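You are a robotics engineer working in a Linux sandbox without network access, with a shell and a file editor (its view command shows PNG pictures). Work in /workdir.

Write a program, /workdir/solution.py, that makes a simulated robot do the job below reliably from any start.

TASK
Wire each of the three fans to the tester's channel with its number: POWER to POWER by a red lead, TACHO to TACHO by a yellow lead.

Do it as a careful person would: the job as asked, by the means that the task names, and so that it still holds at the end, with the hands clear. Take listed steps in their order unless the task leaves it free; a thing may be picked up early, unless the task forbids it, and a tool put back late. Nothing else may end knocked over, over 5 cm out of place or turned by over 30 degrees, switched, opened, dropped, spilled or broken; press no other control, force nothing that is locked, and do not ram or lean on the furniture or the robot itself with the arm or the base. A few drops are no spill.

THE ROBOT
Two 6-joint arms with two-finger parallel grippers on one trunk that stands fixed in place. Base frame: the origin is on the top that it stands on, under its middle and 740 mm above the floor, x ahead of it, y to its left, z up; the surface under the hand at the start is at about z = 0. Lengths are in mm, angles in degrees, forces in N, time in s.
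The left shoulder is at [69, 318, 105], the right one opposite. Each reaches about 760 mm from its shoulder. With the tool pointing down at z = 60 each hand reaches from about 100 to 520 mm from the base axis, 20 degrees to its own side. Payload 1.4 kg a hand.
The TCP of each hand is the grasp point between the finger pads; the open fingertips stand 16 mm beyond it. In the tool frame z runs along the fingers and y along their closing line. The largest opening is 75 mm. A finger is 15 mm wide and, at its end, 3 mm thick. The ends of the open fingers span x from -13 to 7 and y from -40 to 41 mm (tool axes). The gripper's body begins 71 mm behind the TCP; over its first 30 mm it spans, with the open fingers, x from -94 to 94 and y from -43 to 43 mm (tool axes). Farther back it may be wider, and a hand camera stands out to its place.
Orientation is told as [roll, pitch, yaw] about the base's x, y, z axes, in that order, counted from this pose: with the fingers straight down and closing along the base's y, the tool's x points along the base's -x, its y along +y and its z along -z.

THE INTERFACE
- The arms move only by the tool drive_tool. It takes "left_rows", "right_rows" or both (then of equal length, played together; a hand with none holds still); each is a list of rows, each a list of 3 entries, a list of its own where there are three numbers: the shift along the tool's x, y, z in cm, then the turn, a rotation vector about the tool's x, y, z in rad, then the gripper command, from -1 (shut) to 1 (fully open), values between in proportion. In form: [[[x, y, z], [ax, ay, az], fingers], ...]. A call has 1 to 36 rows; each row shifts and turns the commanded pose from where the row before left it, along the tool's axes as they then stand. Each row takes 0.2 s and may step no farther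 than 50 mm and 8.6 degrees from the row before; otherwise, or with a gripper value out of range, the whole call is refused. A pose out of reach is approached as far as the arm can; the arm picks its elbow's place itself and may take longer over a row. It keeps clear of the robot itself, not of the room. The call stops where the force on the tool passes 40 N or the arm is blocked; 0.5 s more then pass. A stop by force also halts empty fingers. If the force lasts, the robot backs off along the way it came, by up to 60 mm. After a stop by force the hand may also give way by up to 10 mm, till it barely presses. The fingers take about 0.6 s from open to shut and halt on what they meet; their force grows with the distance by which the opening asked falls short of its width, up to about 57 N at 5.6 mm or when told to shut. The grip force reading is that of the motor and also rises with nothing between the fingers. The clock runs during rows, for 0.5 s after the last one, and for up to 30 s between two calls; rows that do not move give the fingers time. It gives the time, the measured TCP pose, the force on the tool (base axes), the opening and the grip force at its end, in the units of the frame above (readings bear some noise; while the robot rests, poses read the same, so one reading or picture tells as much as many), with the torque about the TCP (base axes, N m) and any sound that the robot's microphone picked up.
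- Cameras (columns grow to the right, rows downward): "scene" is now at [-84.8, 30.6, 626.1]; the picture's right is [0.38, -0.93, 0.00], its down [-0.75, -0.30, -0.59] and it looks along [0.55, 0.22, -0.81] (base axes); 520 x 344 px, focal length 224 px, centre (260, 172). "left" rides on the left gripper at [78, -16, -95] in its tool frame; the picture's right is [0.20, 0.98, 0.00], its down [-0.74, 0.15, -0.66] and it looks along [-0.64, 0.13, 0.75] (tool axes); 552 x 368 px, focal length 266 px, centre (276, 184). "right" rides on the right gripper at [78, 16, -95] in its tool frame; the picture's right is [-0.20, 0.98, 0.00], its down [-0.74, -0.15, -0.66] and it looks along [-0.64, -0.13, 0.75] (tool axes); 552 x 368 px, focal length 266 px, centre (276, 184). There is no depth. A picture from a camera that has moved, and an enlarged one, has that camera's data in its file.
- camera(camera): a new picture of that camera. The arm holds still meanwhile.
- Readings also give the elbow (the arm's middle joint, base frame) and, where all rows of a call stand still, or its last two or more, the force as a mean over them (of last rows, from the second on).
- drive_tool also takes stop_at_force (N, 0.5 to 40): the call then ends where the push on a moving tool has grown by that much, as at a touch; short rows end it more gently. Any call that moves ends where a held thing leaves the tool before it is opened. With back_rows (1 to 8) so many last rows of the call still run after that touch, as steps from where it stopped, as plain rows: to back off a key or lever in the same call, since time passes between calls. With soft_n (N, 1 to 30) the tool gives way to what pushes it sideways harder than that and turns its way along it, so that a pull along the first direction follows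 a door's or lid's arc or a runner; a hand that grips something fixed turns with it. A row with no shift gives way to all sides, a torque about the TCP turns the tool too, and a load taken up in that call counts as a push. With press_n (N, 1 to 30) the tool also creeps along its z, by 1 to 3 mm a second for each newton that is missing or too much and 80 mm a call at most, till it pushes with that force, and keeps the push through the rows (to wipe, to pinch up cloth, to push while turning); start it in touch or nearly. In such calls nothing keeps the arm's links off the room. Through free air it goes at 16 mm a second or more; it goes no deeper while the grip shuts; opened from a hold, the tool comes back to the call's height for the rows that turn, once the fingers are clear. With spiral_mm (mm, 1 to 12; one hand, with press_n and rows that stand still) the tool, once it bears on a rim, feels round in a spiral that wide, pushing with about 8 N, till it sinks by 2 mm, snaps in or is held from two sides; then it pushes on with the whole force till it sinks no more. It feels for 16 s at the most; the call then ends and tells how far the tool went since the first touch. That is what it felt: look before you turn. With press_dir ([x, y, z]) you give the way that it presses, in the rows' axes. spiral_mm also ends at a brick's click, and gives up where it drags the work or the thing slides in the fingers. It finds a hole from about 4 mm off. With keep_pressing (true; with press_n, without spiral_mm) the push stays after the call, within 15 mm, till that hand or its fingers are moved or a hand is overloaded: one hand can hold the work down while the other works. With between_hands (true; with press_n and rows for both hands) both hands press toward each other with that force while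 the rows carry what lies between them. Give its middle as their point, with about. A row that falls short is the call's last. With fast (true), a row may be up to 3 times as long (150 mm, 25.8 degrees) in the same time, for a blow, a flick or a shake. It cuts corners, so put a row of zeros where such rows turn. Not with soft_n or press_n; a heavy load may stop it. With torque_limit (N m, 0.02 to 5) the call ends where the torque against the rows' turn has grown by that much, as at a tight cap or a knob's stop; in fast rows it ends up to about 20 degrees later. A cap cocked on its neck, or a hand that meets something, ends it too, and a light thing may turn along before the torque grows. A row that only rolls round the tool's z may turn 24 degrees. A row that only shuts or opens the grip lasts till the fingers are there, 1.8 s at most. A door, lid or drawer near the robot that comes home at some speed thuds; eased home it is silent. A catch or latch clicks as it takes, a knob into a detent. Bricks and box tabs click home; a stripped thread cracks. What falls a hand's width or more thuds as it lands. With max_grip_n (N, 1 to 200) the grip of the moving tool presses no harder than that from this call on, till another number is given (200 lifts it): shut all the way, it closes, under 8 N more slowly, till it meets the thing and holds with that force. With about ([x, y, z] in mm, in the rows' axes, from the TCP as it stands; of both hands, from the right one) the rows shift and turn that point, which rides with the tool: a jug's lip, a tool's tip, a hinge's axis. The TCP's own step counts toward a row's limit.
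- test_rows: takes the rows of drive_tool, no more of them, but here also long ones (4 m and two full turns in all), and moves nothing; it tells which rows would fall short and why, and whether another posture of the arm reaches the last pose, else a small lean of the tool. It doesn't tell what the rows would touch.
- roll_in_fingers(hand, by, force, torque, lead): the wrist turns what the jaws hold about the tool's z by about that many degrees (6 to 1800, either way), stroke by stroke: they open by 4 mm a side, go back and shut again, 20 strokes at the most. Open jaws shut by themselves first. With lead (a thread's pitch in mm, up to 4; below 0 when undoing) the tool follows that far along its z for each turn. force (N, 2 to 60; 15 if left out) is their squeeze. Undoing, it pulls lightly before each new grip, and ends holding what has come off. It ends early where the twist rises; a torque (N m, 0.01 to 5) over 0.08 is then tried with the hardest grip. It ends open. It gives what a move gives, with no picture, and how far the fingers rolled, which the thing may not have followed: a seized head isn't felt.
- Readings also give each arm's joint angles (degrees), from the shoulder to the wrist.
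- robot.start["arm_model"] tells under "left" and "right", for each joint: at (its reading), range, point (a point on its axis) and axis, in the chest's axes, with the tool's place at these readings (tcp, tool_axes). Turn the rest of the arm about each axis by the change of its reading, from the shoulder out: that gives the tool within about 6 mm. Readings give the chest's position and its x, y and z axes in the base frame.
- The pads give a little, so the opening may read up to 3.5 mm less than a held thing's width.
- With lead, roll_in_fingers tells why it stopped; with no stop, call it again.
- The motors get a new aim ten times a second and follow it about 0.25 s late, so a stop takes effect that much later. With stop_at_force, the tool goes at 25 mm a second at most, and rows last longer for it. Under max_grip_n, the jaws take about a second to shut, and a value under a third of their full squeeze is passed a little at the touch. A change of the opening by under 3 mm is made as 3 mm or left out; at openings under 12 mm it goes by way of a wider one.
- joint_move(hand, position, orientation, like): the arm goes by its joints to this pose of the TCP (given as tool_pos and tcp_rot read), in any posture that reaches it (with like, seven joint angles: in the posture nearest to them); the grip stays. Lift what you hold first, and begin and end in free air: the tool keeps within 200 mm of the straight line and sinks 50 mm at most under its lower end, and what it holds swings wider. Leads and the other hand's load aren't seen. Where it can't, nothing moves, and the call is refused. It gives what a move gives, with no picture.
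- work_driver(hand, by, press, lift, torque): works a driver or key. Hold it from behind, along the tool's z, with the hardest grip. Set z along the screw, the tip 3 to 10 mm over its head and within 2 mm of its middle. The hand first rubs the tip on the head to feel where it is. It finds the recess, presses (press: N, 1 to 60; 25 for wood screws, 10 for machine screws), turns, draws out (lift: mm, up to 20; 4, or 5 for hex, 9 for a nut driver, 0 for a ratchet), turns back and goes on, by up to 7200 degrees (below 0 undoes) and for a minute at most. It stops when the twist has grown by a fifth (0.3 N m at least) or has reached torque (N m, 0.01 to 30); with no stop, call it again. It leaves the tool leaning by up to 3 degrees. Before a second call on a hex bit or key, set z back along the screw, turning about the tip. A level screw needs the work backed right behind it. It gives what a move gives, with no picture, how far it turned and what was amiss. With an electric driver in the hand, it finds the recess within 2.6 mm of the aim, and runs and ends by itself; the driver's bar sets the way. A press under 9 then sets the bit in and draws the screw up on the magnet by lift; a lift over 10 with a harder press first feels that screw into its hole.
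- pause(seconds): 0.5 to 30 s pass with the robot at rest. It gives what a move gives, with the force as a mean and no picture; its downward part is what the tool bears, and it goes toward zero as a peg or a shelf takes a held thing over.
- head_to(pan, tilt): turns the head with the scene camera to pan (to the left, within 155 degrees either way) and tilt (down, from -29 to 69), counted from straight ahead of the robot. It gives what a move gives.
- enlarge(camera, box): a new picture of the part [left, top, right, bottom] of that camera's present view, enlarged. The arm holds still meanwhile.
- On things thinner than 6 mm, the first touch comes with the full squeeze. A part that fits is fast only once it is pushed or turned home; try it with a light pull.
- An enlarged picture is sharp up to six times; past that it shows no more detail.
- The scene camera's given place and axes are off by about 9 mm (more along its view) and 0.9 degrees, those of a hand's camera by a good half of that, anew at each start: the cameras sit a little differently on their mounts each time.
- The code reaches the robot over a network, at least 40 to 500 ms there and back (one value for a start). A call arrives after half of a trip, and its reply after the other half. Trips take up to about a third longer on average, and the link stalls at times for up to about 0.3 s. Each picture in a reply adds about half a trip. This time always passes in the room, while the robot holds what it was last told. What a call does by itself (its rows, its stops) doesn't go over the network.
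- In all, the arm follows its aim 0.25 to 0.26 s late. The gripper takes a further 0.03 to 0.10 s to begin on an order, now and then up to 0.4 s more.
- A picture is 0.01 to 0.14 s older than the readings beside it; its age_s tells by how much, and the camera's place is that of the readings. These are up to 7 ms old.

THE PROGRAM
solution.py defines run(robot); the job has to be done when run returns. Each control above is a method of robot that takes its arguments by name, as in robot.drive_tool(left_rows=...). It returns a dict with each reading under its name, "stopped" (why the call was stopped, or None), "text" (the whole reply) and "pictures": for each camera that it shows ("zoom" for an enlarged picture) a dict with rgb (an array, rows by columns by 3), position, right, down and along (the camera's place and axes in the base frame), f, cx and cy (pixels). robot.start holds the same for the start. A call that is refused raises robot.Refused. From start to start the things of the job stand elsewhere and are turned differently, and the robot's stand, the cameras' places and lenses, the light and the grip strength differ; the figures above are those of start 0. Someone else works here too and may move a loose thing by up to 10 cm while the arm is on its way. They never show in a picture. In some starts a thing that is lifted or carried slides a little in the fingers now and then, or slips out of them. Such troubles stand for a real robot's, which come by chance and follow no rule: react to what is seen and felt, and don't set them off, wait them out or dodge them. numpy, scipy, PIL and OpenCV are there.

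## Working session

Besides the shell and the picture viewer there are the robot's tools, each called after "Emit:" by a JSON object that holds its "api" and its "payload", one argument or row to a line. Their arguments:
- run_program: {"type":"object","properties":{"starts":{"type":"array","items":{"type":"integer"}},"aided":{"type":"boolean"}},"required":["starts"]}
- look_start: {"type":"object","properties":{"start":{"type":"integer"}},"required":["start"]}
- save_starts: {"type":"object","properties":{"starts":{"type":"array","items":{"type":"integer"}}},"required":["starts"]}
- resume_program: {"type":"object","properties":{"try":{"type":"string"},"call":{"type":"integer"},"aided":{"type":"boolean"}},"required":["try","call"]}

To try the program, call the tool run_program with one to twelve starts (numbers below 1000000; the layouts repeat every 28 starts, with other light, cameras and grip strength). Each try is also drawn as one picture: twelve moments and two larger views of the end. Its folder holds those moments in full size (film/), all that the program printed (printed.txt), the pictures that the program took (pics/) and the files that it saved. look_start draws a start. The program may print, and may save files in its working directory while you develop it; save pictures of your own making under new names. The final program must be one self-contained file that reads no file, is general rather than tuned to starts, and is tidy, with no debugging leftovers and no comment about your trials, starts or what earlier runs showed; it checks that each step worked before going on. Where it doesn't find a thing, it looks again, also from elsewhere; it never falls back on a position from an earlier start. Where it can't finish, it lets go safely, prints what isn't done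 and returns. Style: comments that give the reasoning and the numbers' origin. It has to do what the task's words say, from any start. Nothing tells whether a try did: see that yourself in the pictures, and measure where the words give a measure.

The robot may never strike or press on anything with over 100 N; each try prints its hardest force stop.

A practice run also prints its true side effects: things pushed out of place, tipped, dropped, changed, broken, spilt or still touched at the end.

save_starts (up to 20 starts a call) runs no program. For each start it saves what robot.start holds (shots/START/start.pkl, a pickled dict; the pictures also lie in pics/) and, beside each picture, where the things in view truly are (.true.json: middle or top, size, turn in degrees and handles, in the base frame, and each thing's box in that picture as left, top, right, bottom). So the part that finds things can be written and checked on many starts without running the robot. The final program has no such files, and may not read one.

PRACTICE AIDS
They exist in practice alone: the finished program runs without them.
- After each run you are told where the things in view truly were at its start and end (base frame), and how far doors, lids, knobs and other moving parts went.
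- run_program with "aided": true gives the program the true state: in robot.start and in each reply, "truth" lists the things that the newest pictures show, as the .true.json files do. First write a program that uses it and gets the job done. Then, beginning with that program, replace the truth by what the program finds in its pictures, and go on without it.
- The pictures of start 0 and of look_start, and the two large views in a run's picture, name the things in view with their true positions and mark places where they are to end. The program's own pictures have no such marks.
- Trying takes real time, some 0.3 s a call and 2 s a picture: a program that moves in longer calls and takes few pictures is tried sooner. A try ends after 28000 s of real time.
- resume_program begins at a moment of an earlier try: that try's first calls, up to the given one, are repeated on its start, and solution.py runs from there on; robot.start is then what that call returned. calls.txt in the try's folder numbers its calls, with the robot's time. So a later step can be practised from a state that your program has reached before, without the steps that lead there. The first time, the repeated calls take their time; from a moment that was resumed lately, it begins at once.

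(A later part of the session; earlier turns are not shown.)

View /workdir/view/a.png

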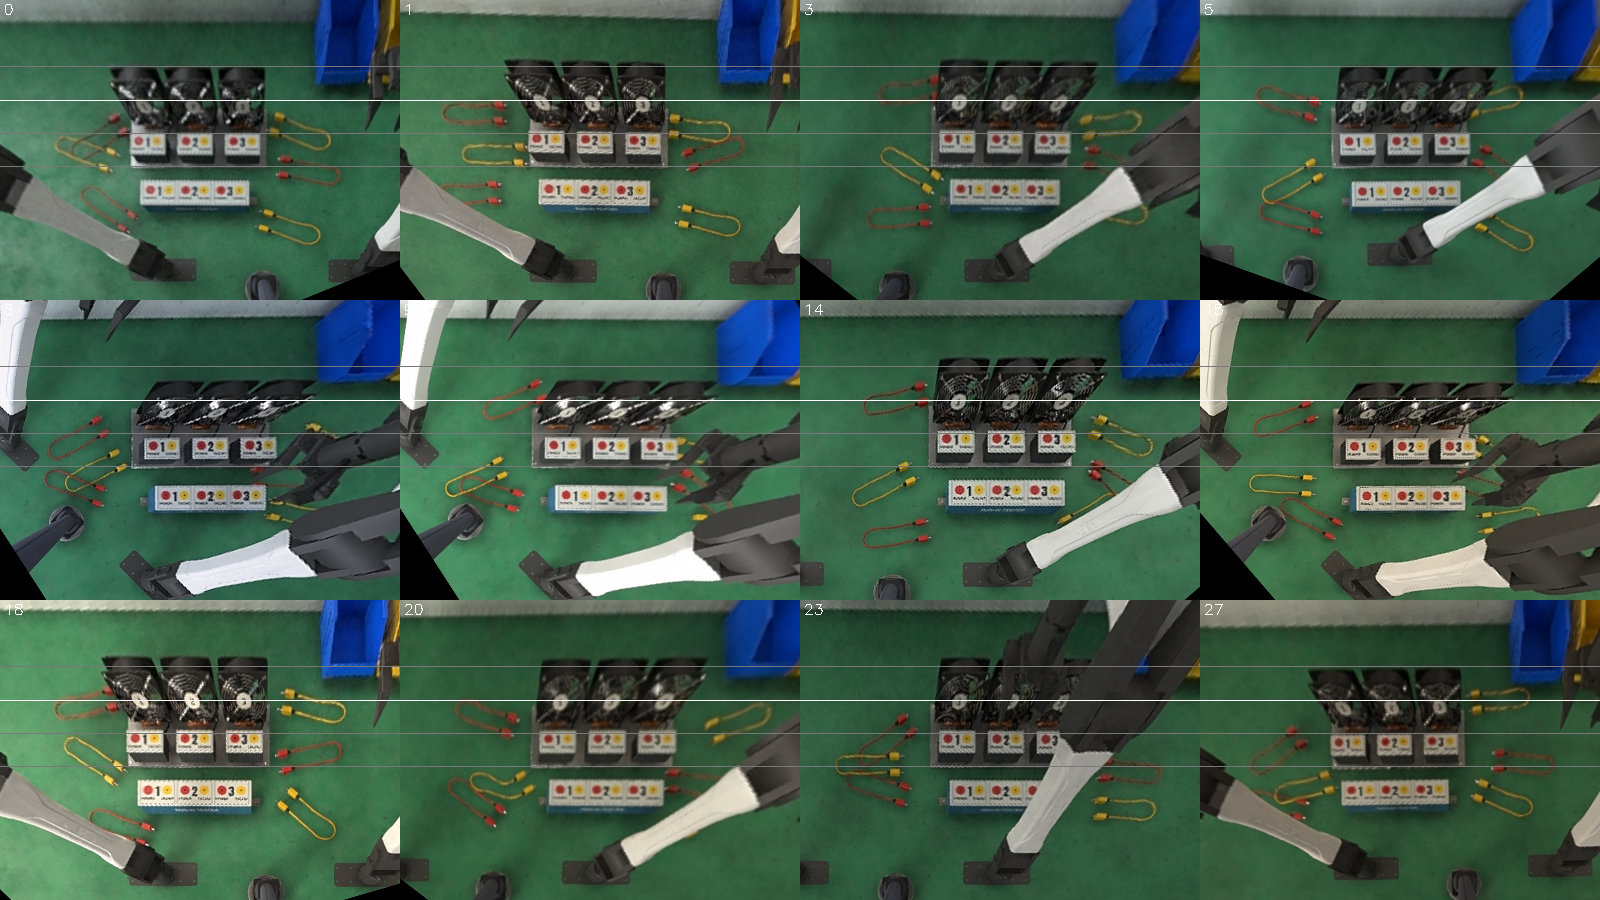

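```bash
cd /workdir/dev; ls -la; cat mk.sh; cat p0_head.py; cat p1_vision.py
```

```text
total 228
drwxr-xr-x 2 agent agent  4096 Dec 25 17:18 .
drwxr-xr-x 8 agent agent  4096 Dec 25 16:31 ..
-rw-r--r-- 1 agent agent  1402 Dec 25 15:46 ba.npz
-rw-r--r-- 1 agent agent  1367 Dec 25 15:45 ba.py
-rw-r--r-- 1 agent agent  1493 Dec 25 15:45 ba2.py
-rw-r--r-- 1 agent agent  3125 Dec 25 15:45 ba3.py
-rw-r--r-- 1 agent agent   479 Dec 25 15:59 c1.py
-rw-r--r-- 1 agent agent  2146 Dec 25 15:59 c2.py
-rw-r--r-- 1 agent agent   954 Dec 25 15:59 c3.py
-rw-r--r-- 1 agent agent  1420 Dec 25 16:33 e10.py
-rw-r--r-- 1 agent agent  1003 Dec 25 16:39 e11.py
-rw-r--r-- 1 agent agent   841 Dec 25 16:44 e12.py
-rw-r--r-- 1 agent agent  1250 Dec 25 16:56 e13.py
-rw-r--r-- 1 agent agent   906 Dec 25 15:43 e2.py
-rw-r--r-- 1 agent agent   858 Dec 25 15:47 e3.py
-rw-r--r-- 1 agent agent  1424 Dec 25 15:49 e4.py
-rw-r--r-- 1 agent agent  1406 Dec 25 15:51 e5.py
-rw-r--r-- 1 agent agent  1267 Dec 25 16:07 e6.py
-rw-r--r-- 1 agent agent  1431 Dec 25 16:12 e7.py
-rw-r--r-- 1 agent agent  1691 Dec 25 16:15 e8.py
-rw-r--r-- 1 agent agent  1008 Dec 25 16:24 e9.py
-rw-r--r-- 1 agent agent  5469 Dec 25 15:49 kin.py
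-rw-r--r-- 1 agent agent  1203 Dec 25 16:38 lib.py
-rwxr-xr-x 1 agent agent    70 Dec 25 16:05 mk.sh
-rw-r--r-- 1 agent agent  1639 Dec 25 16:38 p0_head.py
-rw-r--r-- 1 agent agent 15202 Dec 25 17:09 p1_vision.py
-rw-r--r-- 1 agent agent 11776 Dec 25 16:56 p2_arm.py
-rw-r--r-- 1 agent agent  2299 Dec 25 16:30 p3_look.py
-rw-r--r-- 1 agent agent  8784 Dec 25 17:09 p4_skills.py
-rw-r--r-- 1 agent agent   753 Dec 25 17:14 snaps.py
-rw-r--r-- 1 agent agent  3009 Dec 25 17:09 spy.py
-rw-r--r-- 1 agent agent  1754 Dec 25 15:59 stations.pkl
-rw-r--r-- 1 agent agent  1183 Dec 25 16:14 t1.py
-rw-r--r-- 1 agent agent  1310 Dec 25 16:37 t10.py
-rw-r--r-- 1 agent agent   783 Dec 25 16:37 t11.py
-rw-r--r-- 1 agent agent  1080 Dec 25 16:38 t12.py
-rw-r--r-- 1 agent agent   289 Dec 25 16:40 t13.py
-rw-r--r-- 1 agent agent  1021 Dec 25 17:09 t14.py
-rw-r--r-- 1 agent agent   485 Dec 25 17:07 t15.py
-rw-r--r-- 1 agent agent   615 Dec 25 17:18 t16.py
-rw-r--r-- 1 agent agent   543 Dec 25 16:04 t2.py
-rw-r--r-- 1 agent agent  3875 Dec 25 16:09 t3.py
-rw-r--r-- 1 agent agent   375 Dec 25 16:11 t4.py
-rw-r--r-- 1 agent agent   459 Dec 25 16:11 t5.py
-rw-r--r-- 1 agent agent   479 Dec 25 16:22 t6.py
-rw-r--r-- 1 agent agent   644 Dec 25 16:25 t7.py
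-rw-r--r-- 1 agent agent   262 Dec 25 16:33 t8.py
-rw-r--r-- 1 agent agent   473 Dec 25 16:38 t9.py
-rw-r--r-- 1 agent agent   222 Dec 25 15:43 t_kin.py
#!/bin/sh
cd /workdir/dev; cat p[0-9]_*.py spy.py $1 > ../solution.py
import cv2
import numpy as np
from scipy.optimize import least_squares
from scipy.spatial.transform import Rotation

X, Y, Z = np.eye(3)

PANEL_Z = 45.0
DISC_RADIUS = 12.55
JACKS = {(row, channel, colour): np.array([x, (2 - channel) * pitch + offset, PANEL_Z])
         for row, x, pitch in (("tester", 0.0, 100.0), ("fan", 140.0, 135.0))
         for channel in (1, 2, 3)
         for colour, offset in (("red", 26.0), ("yellow", -26.0))}
BODY_LENGTH, BODY_WIDTH, BODY_ROUNDING = 28.0, 14.0, 3.1
RELIEF_LENGTH, RELIEF_RADII = 10.0, (4.4, 2.6)
PIN = {"red": 10.0, "yellow": 14.0}
FINGERTIP = np.array([4.0, 0.0, 15.5])


def unit(v):
    v = np.asarray(v, float)
    return v / np.linalg.norm(v, axis=-1, keepdims=True)


def turn(vector):
    return cv2.Rodrigues(np.radians(np.asarray(vector, float)))[0]


def turn_of(matrix):
    return np.degrees(Rotation.from_matrix(matrix).as_rotvec())


def heading(v):
    return float(np.degrees(np.arctan2(v[1], v[0])))


def wrap(angle):
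    return (angle + 180) % 360 - 180


class Pose:
    def __init__(self, p, R):
        self.p, self.R = np.array(p, float), R

    def __matmul__(self, other):
        return Pose(self.p + self.R @ other.p, self.R @ other.R)

    def __call__(self, points):
        return np.asarray(points, float) @ self.R.T + self.p

    def inverse(self):
        return Pose(-self.R.T @ self.p, self.R.T)

    def shifted(self, shift):
        return Pose(self.p + shift, self.R)

    def nudged(self, d):
        return Pose(self.p + d[:3], turn(d[3:]) @ self.R)

    def offset_to(self, other):
        return np.r_[other.p - self.p, turn_of(other.R @ self.R.T)]


class View:
    def __init__(self, picture, pose, gains=1.0):
        self.rgb = picture["rgb"].astype(np.float32) * np.float32(gains)
        self.f = picture["f"]
        self.centre = np.array([picture["cx"], picture["cy"]]) - 0.5
        self.size = np.array(self.rgb.shape[1::-1])
        self.pose = pose
        r, g, b = cv2.split(cv2.GaussianBlur(self.rgb, (0, 0), 0.7))
        self.tint = {"red": r - 1.4 * g + 0.4 * b, "yellow": 0.25 * r + 0.75 * g - b - 0.6 * np.maximum(g - r, 0),
                     "green": g - 0.7 * r - 0.3 * b}
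        self.mask = {"red": (self.tint["red"] > 0.22 * r + 5) & (g - b < 0.35 * (r - g)),
                     "yellow": (self.tint["yellow"] > 0.3 * g + 6) & (r > 0.92 * g) & (r < 1.6 * g),
                     "green": self.tint["green"] > 0.12 * g + 2}
        self.light = (r + g + b) / 3
        self.mat_light = np.median(self.light[self.mask["green"]]) if self.mask["green"].mean() > 0.02 else 80.0

    def project(self, points, pose=None):
        pose = pose or self.pose
        q = (np.asarray(points, float) - pose.p) @ pose.R
        return self.centre + self.f * q[..., :2] / np.maximum(q[..., 2:], 1.0)

    def rays(self, uv, pose=None):
        uv = np.asarray(uv, float)
        d = np.concatenate([(uv - self.centre) / self.f, np.ones(uv.shape[:-1] + (1,))], -1)
        return d @ (pose or self.pose).R.T

    def on_plane(self, uv, z, pose=None):
        pose = pose or self.pose
        d = self.rays(uv, pose)
        return pose.p + d * ((z - pose.p[2]) / np.minimum(d[..., 2:], -1e-3))

    def inside(self, uv, margin=0):
        return np.all((uv >= margin) & (uv <= self.size - 1 - margin), -1)

    def scale(self, point):
        return self.f / max((np.asarray(point) - self.pose.p) @ self.pose.R[:, 2], 1.0)


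def sample(image, uv):
    uv = np.asarray(uv, np.float32)
    grid = uv.reshape(-1, uv.shape[-2], 2) if uv.ndim > 1 else uv.reshape(1, 1, 2)
    out = cv2.remap(image.astype(np.float32), grid, None, cv2.INTER_LINEAR)
    return out.reshape(uv.shape[:-1] + image.shape[2:])


def falling_edges(image, inner, outer, allowed):
    steps = np.linspace(0, 1, 41)
    uv = inner[:, None] + (outer - inner)[:, None] * steps[:, None]
    profile = sample(image, uv)
    drop = np.maximum(profile[:, :-2] - profile[:, 2:], 0)
    peak = np.argmax(drop * allowed(uv[:, 1:-1]), 1)
    rows, index = np.arange(len(peak)), np.arange(drop.shape[1])
    weight = np.maximum(drop - 0.5 * drop[rows, peak][:, None], 0)
    gaps = np.cumsum(weight == 0, 1)
    weight = weight * (gaps == gaps[rows, peak][:, None])
    at = ((weight * index).sum(1) / (weight.sum(1) + 1e-9) + 1) / 40
    found = (drop * allowed(uv[:, 1:-1]))[rows, peak] > 0
    return inner + (outer - inner) * at[:, None], found & (at > 0.08) & (at < 0.92)


def plane_grid(low, high, z, step):
    xs, ys = np.arange(low[0], high[0], step), np.arange(low[1], high[1], step)
    return np.stack(np.broadcast_arrays(xs[:, None], ys[None], z), -1)


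def disc_scores(view, grid, step):
    uv = view.project(grid)
    n = int(20 / step)
    radius = np.hypot(*np.mgrid[-n:n + 1, -n:n + 1]) * step
    disc, ring = radius < DISC_RADIUS - 1, (radius > DISC_RADIUS + 2) & (radius < DISC_RADIUS + 7)
    mean = lambda image, shape: cv2.filter2D(sample(image, uv), -1, (shape / shape.sum()).astype(np.float32))
    mat = mean(view.mask["green"], ring)
    return {colour: np.maximum(mean(view.mask[colour], disc) - mean(view.mask[colour], ring) - mat, 0)
            for colour in PIN}


def disc_edges(view, reach):
    edges, centres = [np.zeros((0, 2))], [np.zeros((0, 3))]
    for (_, _, colour), jack in JACKS.items():
        pixel = 1 / view.scale(jack)
        if not view.inside(view.project(jack), -DISC_RADIUS / pixel) or pixel > 4 or pixel < 0.02:
            continue
        span = min(reach + 3 * pixel, 8.0)
        inner, outer = (view.project(jack + SPOKES * (DISC_RADIUS + d)) for d in (-span, span))
        uv, found = falling_edges(view.tint[colour], inner, outer, lambda uv: 1.0)
        skip = unit(outer - inner) * (2.5 + 0.3 / pixel)
        within, beyond = (sample(view.tint[colour], uv + s) for s in (-skip, skip))
        bright_in, bright_out = (sample(view.light, uv + s) for s in (-skip, skip))
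        found &= view.inside(uv + skip) & view.inside(uv - skip) & (within > 0.15 * bright_in + 5)
        found &= (np.abs(beyond) < 0.35 * within) & (bright_out > 0.95 * bright_in)
        if found.sum() >= 10:
            edges.append(uv[found])
            centres.append(np.tile(jack, (found.sum(), 1)))
    return np.vstack(edges), np.vstack(centres)


def disc_middles(view, search):
    step, n = 2.0, int(search / 2)
    grid = plane_grid((-80, -240), (220, 240), PANEL_Z, step)
    scores = disc_scores(view, grid, step)
    pairs = []
    for (_, _, colour), jack in JACKS.items():
        i, j = np.round((jack - grid[0, 0])[:2] / step).astype(int)
        window = np.s_[i - n:i + n + 1, j - n:j + n + 1]
        score = scores[colour][window]
        if score.max() > 0.55:
            pairs.append((jack, view.project(grid[window][score > 0.95 * score.max()].mean(0))))
    return pairs


def locate_camera(view, search):
    """Correct view.pose by the jacks' discs. Returns the number of rim points that fit."""
    guess, sigma = view.pose, np.array([8.0] * 3 + [2.0] * 3)
    starts = [np.zeros(6)]
    pairs = disc_middles(view, search)
    if pairs:
        jacks, middles = (np.array(a) for a in zip(*pairs))
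        d = np.zeros(6)
        for tolerance in (30, 10, 5, 3, 3):
            d = improve(lambda d: (view.on_plane(middles, PANEL_Z, guess.nudged(d)) - jacks)[:, :2].ravel(),
                        d, sigma, 2.0, tolerance)
        starts.append(d)
    best = (0, guess)
    for d in starts:
        for reach in (6.0, 4.0, 2.0, 1.0):
            view.pose = guess.nudged(d)
            uv, centres = disc_edges(view, reach)
            if len(uv) == 0:
                break
            pixel = np.linalg.norm(centres - view.pose.p, axis=1) / view.f

            def misfit(d):
                radius = np.linalg.norm(view.on_plane(uv, PANEL_Z, guess.nudged(d)) - centres, axis=1)
                return (radius - DISC_RADIUS + 0.4 * pixel) / (0.05 + 0.4 * pixel)

            for tolerance in (8, 4, 2, 1.5):
                d = improve(misfit, d, sigma, 3.0, tolerance * reach)
        else:
            best = max(best, (int((np.abs(misfit(d)) < 2.5).sum()), guess.nudged(d)), key=lambda c: c[0])
    view.pose = best[1]
    return best[0]


def improve(misfit, d, sigma, noise, tolerance):
    r = misfit(d)
    jacobian = np.array([misfit(d + 0.01 * e) - r for e in np.eye(len(d))]).T / 0.01
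    weighted = jacobian.T / (noise ** 2 * (1 + (r / tolerance) ** 2))
    return d - np.linalg.solve(weighted @ jacobian + np.diag(sigma ** -2.0), weighted @ r + d / sigma ** 2)


def plug_shapes():
    ball = unit(np.array([p for p in np.mgrid[-4:5, -4:5, -4:5].reshape(3, -1).T if np.abs(p).max() == 4]) + 1e-6)
    half = np.array([BODY_WIDTH, BODY_WIDTH, BODY_LENGTH]) / 2
    body = np.vstack([sign * (half - BODY_ROUNDING + BODY_ROUNDING * ball[(ball >= 0).all(1)])
                      for sign in np.mgrid[-1:2:2, -1:2:2, -1:2:2].reshape(3, -1).T]) - Z * half[2]
    relief = np.vstack([SPOKES * radius - Z * (BODY_LENGTH + depth)
                        for radius, depth in zip(RELIEF_RADII, (0, RELIEF_LENGTH))])
    return body, relief


SPOKES = np.array([turn(Z * a)[:, 0] for a in np.arange(0, 360, 7.5)])
BODY_SHAPE, RELIEF_SHAPE = plug_shapes()


def nearest_on_silhouette(view, plug, shape, uv):
    corners = view.project(plug(shape))
    first = cv2.convexHull(corners.astype(np.float32), returnPoints=False)[:, 0]
    second = np.roll(first, -1)
    edges = corners[second] - corners[first] + 1e-9
    normals = unit(edges[:, ::-1] * [1, -1])
    distances = uv @ normals.T - (corners[first] * normals).sum(1)
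    k = distances.argmax(1)
    share = np.clip(((uv - corners[first[k]]) * edges[k]).sum(1) / (edges[k] ** 2).sum(1), 0, 1)[:, None]
    return distances.max(1), shape[first[k]] * (1 - share) + shape[second[k]] * share, normals[k]


def outline(view, colour, region):
    contour = max(cv2.findContours(region.astype(np.uint8), cv2.RETR_EXTERNAL, cv2.CHAIN_APPROX_NONE)[0], key=len)
    points = contour[:, 0].astype(float)
    n = int(np.clip(len(points) / 80, 2, 5))
    tangent = np.roll(points, -n, 0) - np.roll(points, n, 0) + 1e-6
    across = unit(tangent[:, ::-1] * [-1, 1]) * (n + 1)
    uv, found = falling_edges(view.tint[colour], points - across, points + across, lambda uv: 1.0)
    uv = uv[found & view.inside(uv, 2)]
    return uv[::len(uv) // 160 + 1]


def fit_plug(view, uv, guess, sigma, d):
    scale = view.scale(guess.p)
    noise = 0.3 + 0.03 * scale
    for tolerance in np.geomspace(5, 0.1, 14) * scale:
        plug = guess.nudged(d)
        body, relief = (nearest_on_silhouette(view, plug, shape, uv) for shape in (BODY_SHAPE, RELIEF_SHAPE))
        notch = (plug.inverse()(view.pose.p)[2] < -BODY_LENGTH) & (-relief[0] > body[0])
        points, normals = (np.where(notch[:, None], relief[k], body[k]) for k in (1, 2))

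        def misfit(d):
            return ((uv - view.project(guess.nudged(d)(points))) * normals).sum(1)

        d = improve(misfit, d, np.asarray(sigma, float), 3 * noise, max(tolerance, 1.5 * noise))
    return d, float(np.mean(np.abs(misfit(d)) < 2.5 * noise))


def silhouette(view, points, margin):
    mask = np.zeros(view.light.shape, np.uint8)
    cv2.fillConvexPoly(mask, cv2.convexHull(view.project(points).round().astype(np.int32)), 1)
    return cv2.distanceTransform(1 - mask, cv2.DIST_L2, 3) <= margin


def refine_plug(view, colour, guess, sigma, hidden=None):
    px = view.scale(guess.p)
    disc = lambda mm: cv2.getStructuringElement(cv2.MORPH_ELLIPSE, (int(mm * px) | 1,) * 2)
    solid = cv2.morphologyEx(view.mask[colour].astype(np.uint8), cv2.MORPH_OPEN, disc(6))
    solid = cv2.dilate(solid, disc(4)) & view.mask[colour]
    d, quality = np.zeros(6), 0.0
    for margin in (7, 2):
        region = solid & silhouette(view, guess.nudged(d)(BODY_SHAPE), margin * px)
        if region.sum() < 0.3 * BODY_LENGTH * BODY_WIDTH * px ** 2:
            return guess, 0.0
        uv = outline(view, colour, region)
        if hidden is not None:
            uv = uv[sample(hidden, uv) < 0.5]
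        if len(uv) < 20:
            return guess, 0.0
        d, quality = fit_plug(view, uv, guess, sigma, d)
    return guess.nudged(d), quality


def held_plug(view, colour, guess, pitch_sigma):
    """view.pose in the tool frame"""
    finger = np.array([[4, 6.5, 15.5], [4, 10, 15.5], [7, 6.5, 0], [7, 6.5, -40], [7, 20, -40]])
    hidden = np.any([silhouette(view, finger * [1, side, 1], 0.9 * view.scale(FINGERTIP)) for side in (-1, 1)], 0)
    return refine_plug(view, colour, guess, [6, 0.7, 6, 0.5, pitch_sigma, 0.5], hidden)


def mount_error(view, opening):
    """view.pose in the tool frame; the shift of the camera that puts the two fingertips where they are seen"""
    px = view.scale(FINGERTIP)
    colour = cv2.GaussianBlur(view.rgb, (0, 0), 0.3 * px)
    grey = np.ptp(colour, axis=2) < 0.25 * colour.max(2) + 5
    dark = view.light < 0.5 * view.mat_light + 45
    kernel = cv2.getStructuringElement(cv2.MORPH_ELLIPSE, (int(1.6 * px) | 1,) * 2)
    _, labels = cv2.connectedComponents(cv2.morphologyEx((grey & dark).astype(np.uint8), cv2.MORPH_OPEN, kernel))
    tips = FINGERTIP + np.outer([-1, 1], Y) * (opening / 2 + 1.5)
    seen = []
    for tip in tips:
        expected, shank = view.project(tip), view.project(tip + np.outer(np.linspace(25, 55, 10), [-0.2, 0, -1]))
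        columns, rows = np.clip(shank, 0, view.size - 1).astype(int).T
        label = np.bincount(labels[rows, columns], minlength=2)[1:].argmax() + 1
        points = np.argwhere(labels == label)[:, ::-1]
        points = points[np.linalg.norm(points - expected, axis=1) < 25 * px]
        if len(points) == 0:
            return None
        ahead = points @ unit(expected - shank[-1])
        seen.append(points[ahead > ahead.max() - 1.0 * px].mean(0))
    misfit = lambda d: (view.project(tips - d) - seen).ravel() / px
    d = np.zeros(3)
    for _ in range(4):
        d = improve(misfit, d, np.full(3, 10.0), 0.3, 100)
    return d if np.abs(misfit(d)).max() < 1.0 and np.abs(d).max() < 14 else None


def find_station(view):
    step, low = 3.0, np.array([-100.0, -750.0])
    scores = disc_scores(view, plane_grid(low, (800, 750), PANEL_Z, step), step)
    best = (0.0, None)
    for yaw in np.arange(-90, 90.1, 1.5):
        axes = turn(Z * yaw)
        total = sum(np.roll(scores[colour], -np.round((axes @ jack)[:2] / step).astype(int), (0, 1))
                    for (_, _, colour), jack in JACKS.items())
        if total.max() > best[0]:
            best = (total.max(), Pose(np.r_[low + step * np.array(np.unravel_index(total.argmax(), total.shape)), 0], axes))
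    return best


def lying(shoulder, direction):
    along = turn(Z * direction)[:, 0]
    return Pose(shoulder, np.array([Z, np.cross(along, Z), along]).T)


def _patch(along, across):
    return np.array([[0, b, a + BODY_LENGTH / 2] for a in along for b in across], float)


PLUG_PATTERN = (("colour", 1.0, _patch((-25, -20, -14, -8, -3), (-4, 0, 4))),
                ("colour", -0.4, _patch((-33.5, -35), (-1, 1))),
                ("dark", 0.4, _patch((-32, -34, -36), (-2, 0, 2))),
                ("colour", 0.2, _patch((-41, -43, -45), (0,))),
                ("colour", -0.4, _patch((7, 10, 13), (-3, 0, 3))),
                ("colour", -0.6, _patch((-22, -14, -6), (-15, 15))))


def spot_plugs(view, colour, height=BODY_WIDTH / 2):
    mask = view.mask[colour]
    depth = cv2.distanceTransform(mask.astype(np.uint8), cv2.DIST_L2, 3)
    uv = np.argwhere(depth > 1.2)[:, ::-1]
    uv = uv[unit(view.rays(uv))[:, 2] < -0.3]
    centres = view.on_plane(uv, height)
    thickness = depth[uv[:, 1], uv[:, 0]] * ((centres - view.pose.p) @ view.pose.R[:, 2]) / view.f
    centres = centres[(thickness > 3.5) & (thickness < 16)]
    centres = centres[np.unique(np.round(centres / 1.5), axis=0, return_index=True)[1]][:20000]
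    if len(centres) == 0:
        return []
    maps = {"colour": mask, "dark": np.clip(2.2 - 2.6 * view.light / view.mat_light, 0, 1) * ~view.mask["green"]}
    directions = np.arange(0, 360, 10)
    scores = np.zeros((len(centres), len(directions)))
    for k, direction in enumerate(directions):
        axes = lying(0 * Z, direction).R
        for name, weight, points in PLUG_PATTERN:
            scores[:, k] += weight * sample(maps[name], view.project(centres[:, None] + points @ axes.T)).mean(1)
    found = []
    while scores.max() > 1.0:
        i, k = np.unravel_index(scores.argmax(), scores.shape)
        plug = lying(centres[i], directions[k])
        found.append((float(scores[i, k]), plug.shifted(plug.R[:, 2] * BODY_LENGTH / 2)))
        scores[body_distance(found[-1][1].inverse()(centres)) < 4] = 0
    return found


def body_distance(q):
    half = np.array([BODY_WIDTH, BODY_WIDTH, BODY_LENGTH]) / 2
    return np.linalg.norm(np.maximum(np.abs(q + Z * half[2]) - half, 0), axis=-1)
```

```bash
cd /workdir/dev; cat p2_arm.py; cat p3_look.py
```

```text
DOWN = np.diag([-1.0, 1.0, -1.0])
ARM_BASE = {"left": np.array([60.0, 300.0, 105.0]), "right": np.array([60.0, -300.0, 105.0])}
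SHOULDER, UPPER_ARM, FOREARM, FOREARM_BEND, WRIST = 20.0, 264.0, 252.2, 13.76, 74.0
WRIST_TO_TCP = np.array([44.0, 0.0, 166.3])
JOINT_RANGE = np.array([[-140, -88, 20, -88, -88, -118], [140, 118, 175, 88, 88, 118]])
FULL_OPENING = 75.0
FOLDED = np.array([-35.0, 112.0, 84.0, 0.0, 0.0])

STATION_BOXES = np.array([[[-43, -155, 0], [27, 155, PANEL_Z]], [[97, -206, 0], [282, 206, 5]],
                          [[222, -200, 0], [282, 200, 140]]]
                         + [[[103, y - 50, 0], [164, y + 50, PANEL_Z]] for y in (-135, 0, 135)], float)


class Trouble(Exception):
    """A step didn't work out."""


def tool_axes(yaw, tilt=0.0):
    return turn(Z * yaw) @ turn(-Y * tilt) @ DOWN


def forward(side, q):
    swing = turn(Z * q[0])
    slopes = np.radians([q[1], q[1] + q[2] - FOREARM_BEND, q[1] + q[2] + q[3]])
    links = np.array([np.sin(slopes), 0 * slopes, np.cos(slopes)]).T * [[UPPER_ARM], [FOREARM], [WRIST]]
    joints = ARM_BASE[side] + (SHOULDER * X + np.cumsum(links, 0)) @ swing.T
    axes = swing @ turn(Y * (q[1] + q[2] + q[3])) @ turn(X * q[4]) @ turn(Z * q[5])
    return Pose(joints[-1] + axes @ WRIST_TO_TCP, axes), joints


def inverse(side, pose):
    wrist = pose(-WRIST_TO_TCP) - ARM_BASE[side]
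    swing = heading(wrist)
    m = turn(-Z * swing) @ pose.R
    slope = (np.degrees(np.arctan2(m[0, 2], m[2, 2])) + 45) % 360 - 45
    r = np.hypot(*wrist[:2]) - SHOULDER - WRIST * np.sin(np.radians(slope))
    z = wrist[2] - WRIST * np.cos(np.radians(slope))
    cosine = np.clip((r * r + z * z - UPPER_ARM ** 2 - FOREARM ** 2) / (2 * UPPER_ARM * FOREARM), -1, 1)
    bend = np.arccos(cosine)
    lift = np.degrees(np.arctan2(r, z) - np.arctan2(FOREARM * np.sin(bend), UPPER_ARM + FOREARM * cosine))
    elbow = np.degrees(bend) + FOREARM_BEND
    return np.array([swing, lift, elbow, slope - lift - elbow, np.degrees(np.arcsin(np.clip(-m[1, 2], -1, 1))),
                     np.degrees(np.arctan2(m[1, 0], m[1, 1]))])


def slack(q):
    return float(min((q - JOINT_RANGE[0]).min(), (JOINT_RANGE[1] - q).min()))


def eased(steps):
    n = int(steps * np.pi / 2) + 1
    return (1 - np.cos(np.pi * np.arange(1, n + 1) / n)) / 2


def straight(start, goal, step=30.0):
    d = start.offset_to(goal)
    steps = max(np.linalg.norm(d[:3]) / step, np.linalg.norm(d[3:]) / min(7.0, step))
    return [start.nudged(d * share) for share in eased(steps)]


def box_distance(points, boxes):
    d = np.abs(points[:, None] - boxes.mean(1)) - np.ptp(boxes, axis=1) / 2
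    return (np.linalg.norm(np.maximum(d, 0), axis=-1) + np.minimum(d.max(-1), 0)).min(1)


def picture_pose(picture):
    axes = np.array([picture["right"], picture["down"], picture["along"]], float).T
    return Pose(picture["position"], Rotation.from_matrix(axes).as_matrix())


class Arm:
    def __init__(self, rig, side):
        self.rig, self.side = rig, side
        self.aim = self.read
        self.opening = FULL_OPENING
        self.held = None
        picture = rig.call("camera", camera=side)["pictures"][side]
        self.mount = self.read.inverse() @ picture_pose(picture)
        self.lens = View(picture, self.mount)
        self.errors = np.zeros(9)
        self.sightings = []

    def reading(self, name):
        return self.rig.reply[f"{self.side}_{name}"]

    @property
    def read(self):
        angles = Rotation.from_euler("xyz", self.reading("tcp_rot"), degrees=True)
        return Pose(self.reading("tool_pos"), angles.as_matrix() @ DOWN)

    def station(self, errors=None):
        e = self.errors if errors is None else errors
        return self.rig.station.nudged(np.array([e[6], e[7], 0, 0, 0, e[8]]))

    def place(self, q, errors=None):
        e = self.errors if errors is None else errors
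        return self.station(e).inverse() @ forward(self.side, q + e[:6])[0]

    def joints_for(self, goal):
        return inverse(self.side, self.station() @ goal) - self.errors[:6]

    @property
    def joints(self):
        return inverse(self.side, self.read)

    @property
    def here(self):
        return self.place(self.joints)

    @property
    def target(self):
        return self.place(inverse(self.side, self.aim))

    @property
    def base(self):
        return self.station().inverse()(ARM_BASE[self.side])

    def learn(self, seen):
        self.sightings = self.sightings[-15:] + [(self.joints, seen)]
        noise = np.tile([4.0] * 3 + [1.0] * 3, (len(self.sightings), 1))
        noise[-1] /= 30

        def misfit(e):
            return (np.array([pose.offset_to(self.place(q, e)) for q, pose in self.sightings]) / noise).ravel()

        for _ in range(2):
            self.errors = improve(misfit, self.errors, np.array([2.0] * 6 + [12, 12, 1.5]), 1.0, 1e3)

    def spheres(self, opening):
        w = opening / 2
        finger = [[5, w + 2, 14, 2], [-11, w + 2, 8, 2], [0, w + 5, -15, 7], [-22, w + 5, -15, 7],
                  [-3, w + 12, -42, 10], [-45, w + 12, -42, 10], [-8, 29, -72, 18], [-44, 29, -72, 18], [-80, 29, -72, 18]]
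        camera = self.mount.p + [7, 0, -9]
        rest = [[-44, 0, -120, 35], [-44, 0, -166, 40], [*camera, 18], [45, camera[1], -112, 8]]
        if self.held:
            rest += [[*self.held([0, 0, z]), 7] for z in (-10, 7)]
        return np.vstack([finger, np.array(finger) * [1, -1, 1, 1], rest])

    def clearance(self, q, opening=None):
        pose, joints = forward(self.side, q + self.errors[:6])
        spheres = self.spheres(self.opening if opening is None else opening)
        points = np.vstack([pose(spheres[:, :3]), joints, (joints[0] + joints[1]) / 2])
        radii = np.r_[spheres[:, 3], 45, 45, 45, 35]
        posts = np.linalg.norm(points[:-4, None, :2] - self.rig.posts[:, :2], axis=2) - self.rig.posts[:, 2]
        posts = np.maximum(posts, points[:-4, None, 2] - self.rig.posts[:, 3]).min(1) - radii[:-4]
        points = self.station().inverse()(points)
        mat = (points[:, 2] - radii)[radii > 7]
        return float(min((box_distance(points, self.rig.obstacles()) - radii).min(), mat.min(), posts.min()))

    def drive(self, poses, **options):
        for first in range(0, len(poses), 36):
            rows = []
            for pose in poses[first:first + 36]:
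                step = self.aim.inverse() @ pose
                rows.append([(step.p / 10).tolist(), np.radians(turn_of(step.R)).tolist(),
                             2 * self.opening / FULL_OPENING - 1])
                self.aim = pose
            reply = self.rig.call("drive_tool", **{self.side + "_rows": rows}, **options)
            if reply["stopped"] or "out of reach" in reply["text"]:
                self.aim = self.read
                return False
        return True

    def through(self, postures, speed=1.0):
        poses, start = [], inverse(self.side, self.aim)
        for end in postures:
            coarse = [forward(self.side, start + (end - start) * s)[0] for s in np.linspace(0, 1, 11)]
            steps = np.reshape([a.offset_to(b) for a, b in zip(coarse, coarse[1:])], (-1, 2, 3))
            shares = eased(10 * (np.linalg.norm(steps, axis=2) / [35.0, 7.0]).max() / speed)
            poses += [forward(self.side, start + (end - start) * share)[0] for share in shares]
            start = end
        if not self.drive(poses + poses[-1:] * 3):
            raise Trouble("the arm was stopped on its way")

    def go(self, *goals, step=20.0):
        poses, start = [], self.aim
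        for goal in goals:
            within_range = np.clip(self.joints_for(goal), JOINT_RANGE[0] + 1, JOINT_RANGE[1] - 1)
            poses += straight(start, forward(self.side, within_range)[0], step)
            start = poses[-1]
        if not self.drive(poses + poses[-1:] * 2):
            raise Trouble("the arm was stopped")

    def correct(self, goal, step=6.0):
        self.go(self.target.nudged(self.here.offset_to(goal)), step=step)

    def travel(self, goal, speed=1.0):
        start, end = inverse(self.side, self.aim), self.joints_for(goal)
        wanted = min(20.0, self.clearance(start) - 1, self.clearance(end) - 1)
        raised = lambda q, by: np.maximum(q - [0, by, 0, 0, 0, 0], JOINT_RANGE[0] + 10)
        best = (-np.inf, None)
        for first, last in sorted(((a, b) for a in range(0, 41, 8) for b in range(0, 41, 8)), key=sum):
            way = [start] + [raised(start, first)] * (first > 0) + [raised(end, last)] * (last > 0) + [end]
            room = min(self.clearance(a + (b - a) * s) for a, b in zip(way, way[1:])
                       for s in np.linspace(0, 1, int(np.abs(b - a).max() / 4) + 2))
            best = max(best, (room, way), key=lambda c: c[0])
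            if room >= wanted:
                break
        if best[0] < min(wanted, 3.0):
            raise Trouble("no clear way for the arm")
        self.through(best[1][1:], speed)

    def fold(self, offset=0.0):
        """Park: drawn in over the base, and square to the station, so that neither hand nor elbow is near it."""
        bearing = heading(self.rig.station([100, 0, 0]) - ARM_BASE[self.side])
        now = inverse(self.side, self.aim)
        swing = min((bearing - 90, bearing + 90), key=lambda a: abs(a - now[0]) + 1000 * (abs(a) > 125))
        self.through([np.r_[now[0], FOLDED], np.r_[np.clip(swing + offset, -130, 130), FOLDED]])

    def calibrate(self):
        for offset in (0, 25, -25, 50, -50):
            self.fold(offset)
            view = self.look(self.here(FINGERTIP), 150)
            view.pose = self.mount
            error = mount_error(view, self.reading("width"))
            if error is not None:
                self.mount = self.lens.pose = self.mount.shifted(error)
                return error

    def grip(self, opening, force=None):
        self.opening = opening
        self.drive([self.aim], **({"max_grip_n": force} if force else {}))
        return self.reading("width")

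    def look(self, point=None, span=None):
        here = self.here
        picture = self.rig.picture(self.side, self.lens, None if point is None else here.inverse()(point), span)
        return View(picture, here @ self.mount)

    def orient(self, search=30):
        view = self.look()
        rim_points = locate_camera(view, search)
        if rim_points >= 60:
            self.learn(view.pose @ self.mount.inverse())
        view.pose = self.here @ self.mount
        return view, rim_points


class Rig:
    def __init__(self, robot):
        self.robot, self.reply = robot, robot.start
        self.sounds = []
        self.station = None
        self.seated = set()
        self.posts = np.array([[0, 0, 35, 700]] + [[*base[:2], 50, 150] for base in ARM_BASE.values()], float)
        self.arms = {side: Arm(self, side) for side in ARM_BASE}

    def call(self, control, **arguments):
        reply = getattr(self.robot, control)(**arguments)
        if "left_tool_pos" in reply:
            self.reply = reply
        self.sounds += [word for word in ("snap", "pop") if word in str(reply.get("heard", ""))]
        return reply

    def obstacles(self):
        plugs = [[JACKS[jack] - [9, 9, 0], JACKS[jack] + [9, 9, 45]] for jack in self.seated]
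        return np.vstack([STATION_BOXES, np.reshape(plugs, (-1, 2, 3))])

    def picture(self, camera, lens, point, span):
        if point is None:
            return self.call("camera", camera=camera)["pictures"][camera]
        half = lens.size / 2 * np.clip(span * lens.scale(point) / lens.size[0], 1 / 6, 1)
        middle = np.clip(lens.project(point), half, lens.size - half)
        box = np.r_[middle - half, middle + half].round().astype(int).tolist()
        return self.call("enlarge", camera=camera, box=box)["pictures"]["zoom"]


def in_sight(arm, pose, points, q):
    """How well the hand's camera would see each point, 0 to 1."""
    camera = pose @ arm.mount
    lens = arm.lens
    uv = lens.project(points, camera)
    tips = lens.project(FINGERTIP + np.outer([-1, 1], Y) * (arm.opening / 2))
    fingers = (uv[:, 1] > tips[:, 1].min() - 12) & (np.abs(uv[:, 0] - tips[:, 0].mean()) < 110 + 0.9 * (uv[:, 1] - tips[:, 1].min()))
    sight = camera.p - points
    distance = np.linalg.norm(sight, axis=1)
    along = points[:, None] + sight[:, None] * np.array([0.04, 0.08, 0.15, 0.25, 0.4, 0.6])[:, None]
    hidden = (box_distance(along.reshape(-1, 3), STATION_BOXES) < 0).reshape(len(points), -1).any(1)
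    hidden |= (np.linalg.norm(along[..., :2] - arm.base[:2], axis=2) < 55).any(1)
    ahead = -sight @ camera.R[:, 2] > 0
    quality = np.clip((sight[:, 2] / distance - 0.4) / 0.4, 0, 1) * np.clip(330 / distance, 0, 1)
    return quality * (lens.inside(uv, 20) & ahead & ~fingers & ~hidden)


def viewpoint(arm, points, weights, distances=(260, 340)):
    centre = np.average(points, 0, weights)
    middle = unit(np.r_[(np.array([276, 105]) - arm.lens.centre) / arm.lens.f, 1])
    aimed = turn(unit(np.cross(middle, Z)) * np.degrees(np.arccos(middle[2])))
    now, best = arm.joints, (0.0, None, None)
    for distance in distances:
        for slant, bearing in [(0, 0)] + [(s, b) for s in (18, 36, 50) for b in range(0, 360, 30)]:
            for roll in range(0, 360, 20):
                axes = turn(Z * bearing) @ turn(Y * (180 - slant)) @ turn(Z * roll)
                pose = Pose(centre - distance * axes[:, 2], axes @ aimed) @ arm.mount.inverse()
                q = arm.joints_for(pose)
                if slack(q) < 6 or pose.p[2] < 130:
                    continue
                seen = in_sight(arm, pose, points, q)
                worth = np.average(seen, weights=weights) * (1 - np.abs(q - now).max() / 1500)
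                if worth > best[0] and arm.clearance(q) > 40:
                    best = (worth, pose, seen)
    if best[1] is None:
        raise Trouble("no place to look from")
    return best[1:]


def beside_station(side):
    points = plane_grid((-150, 110), (380, 400), BODY_WIDTH / 2, 35).reshape(-1, 3) * [1, side, 1]
    return points[box_distance(points, STATION_BOXES) > 15]
```

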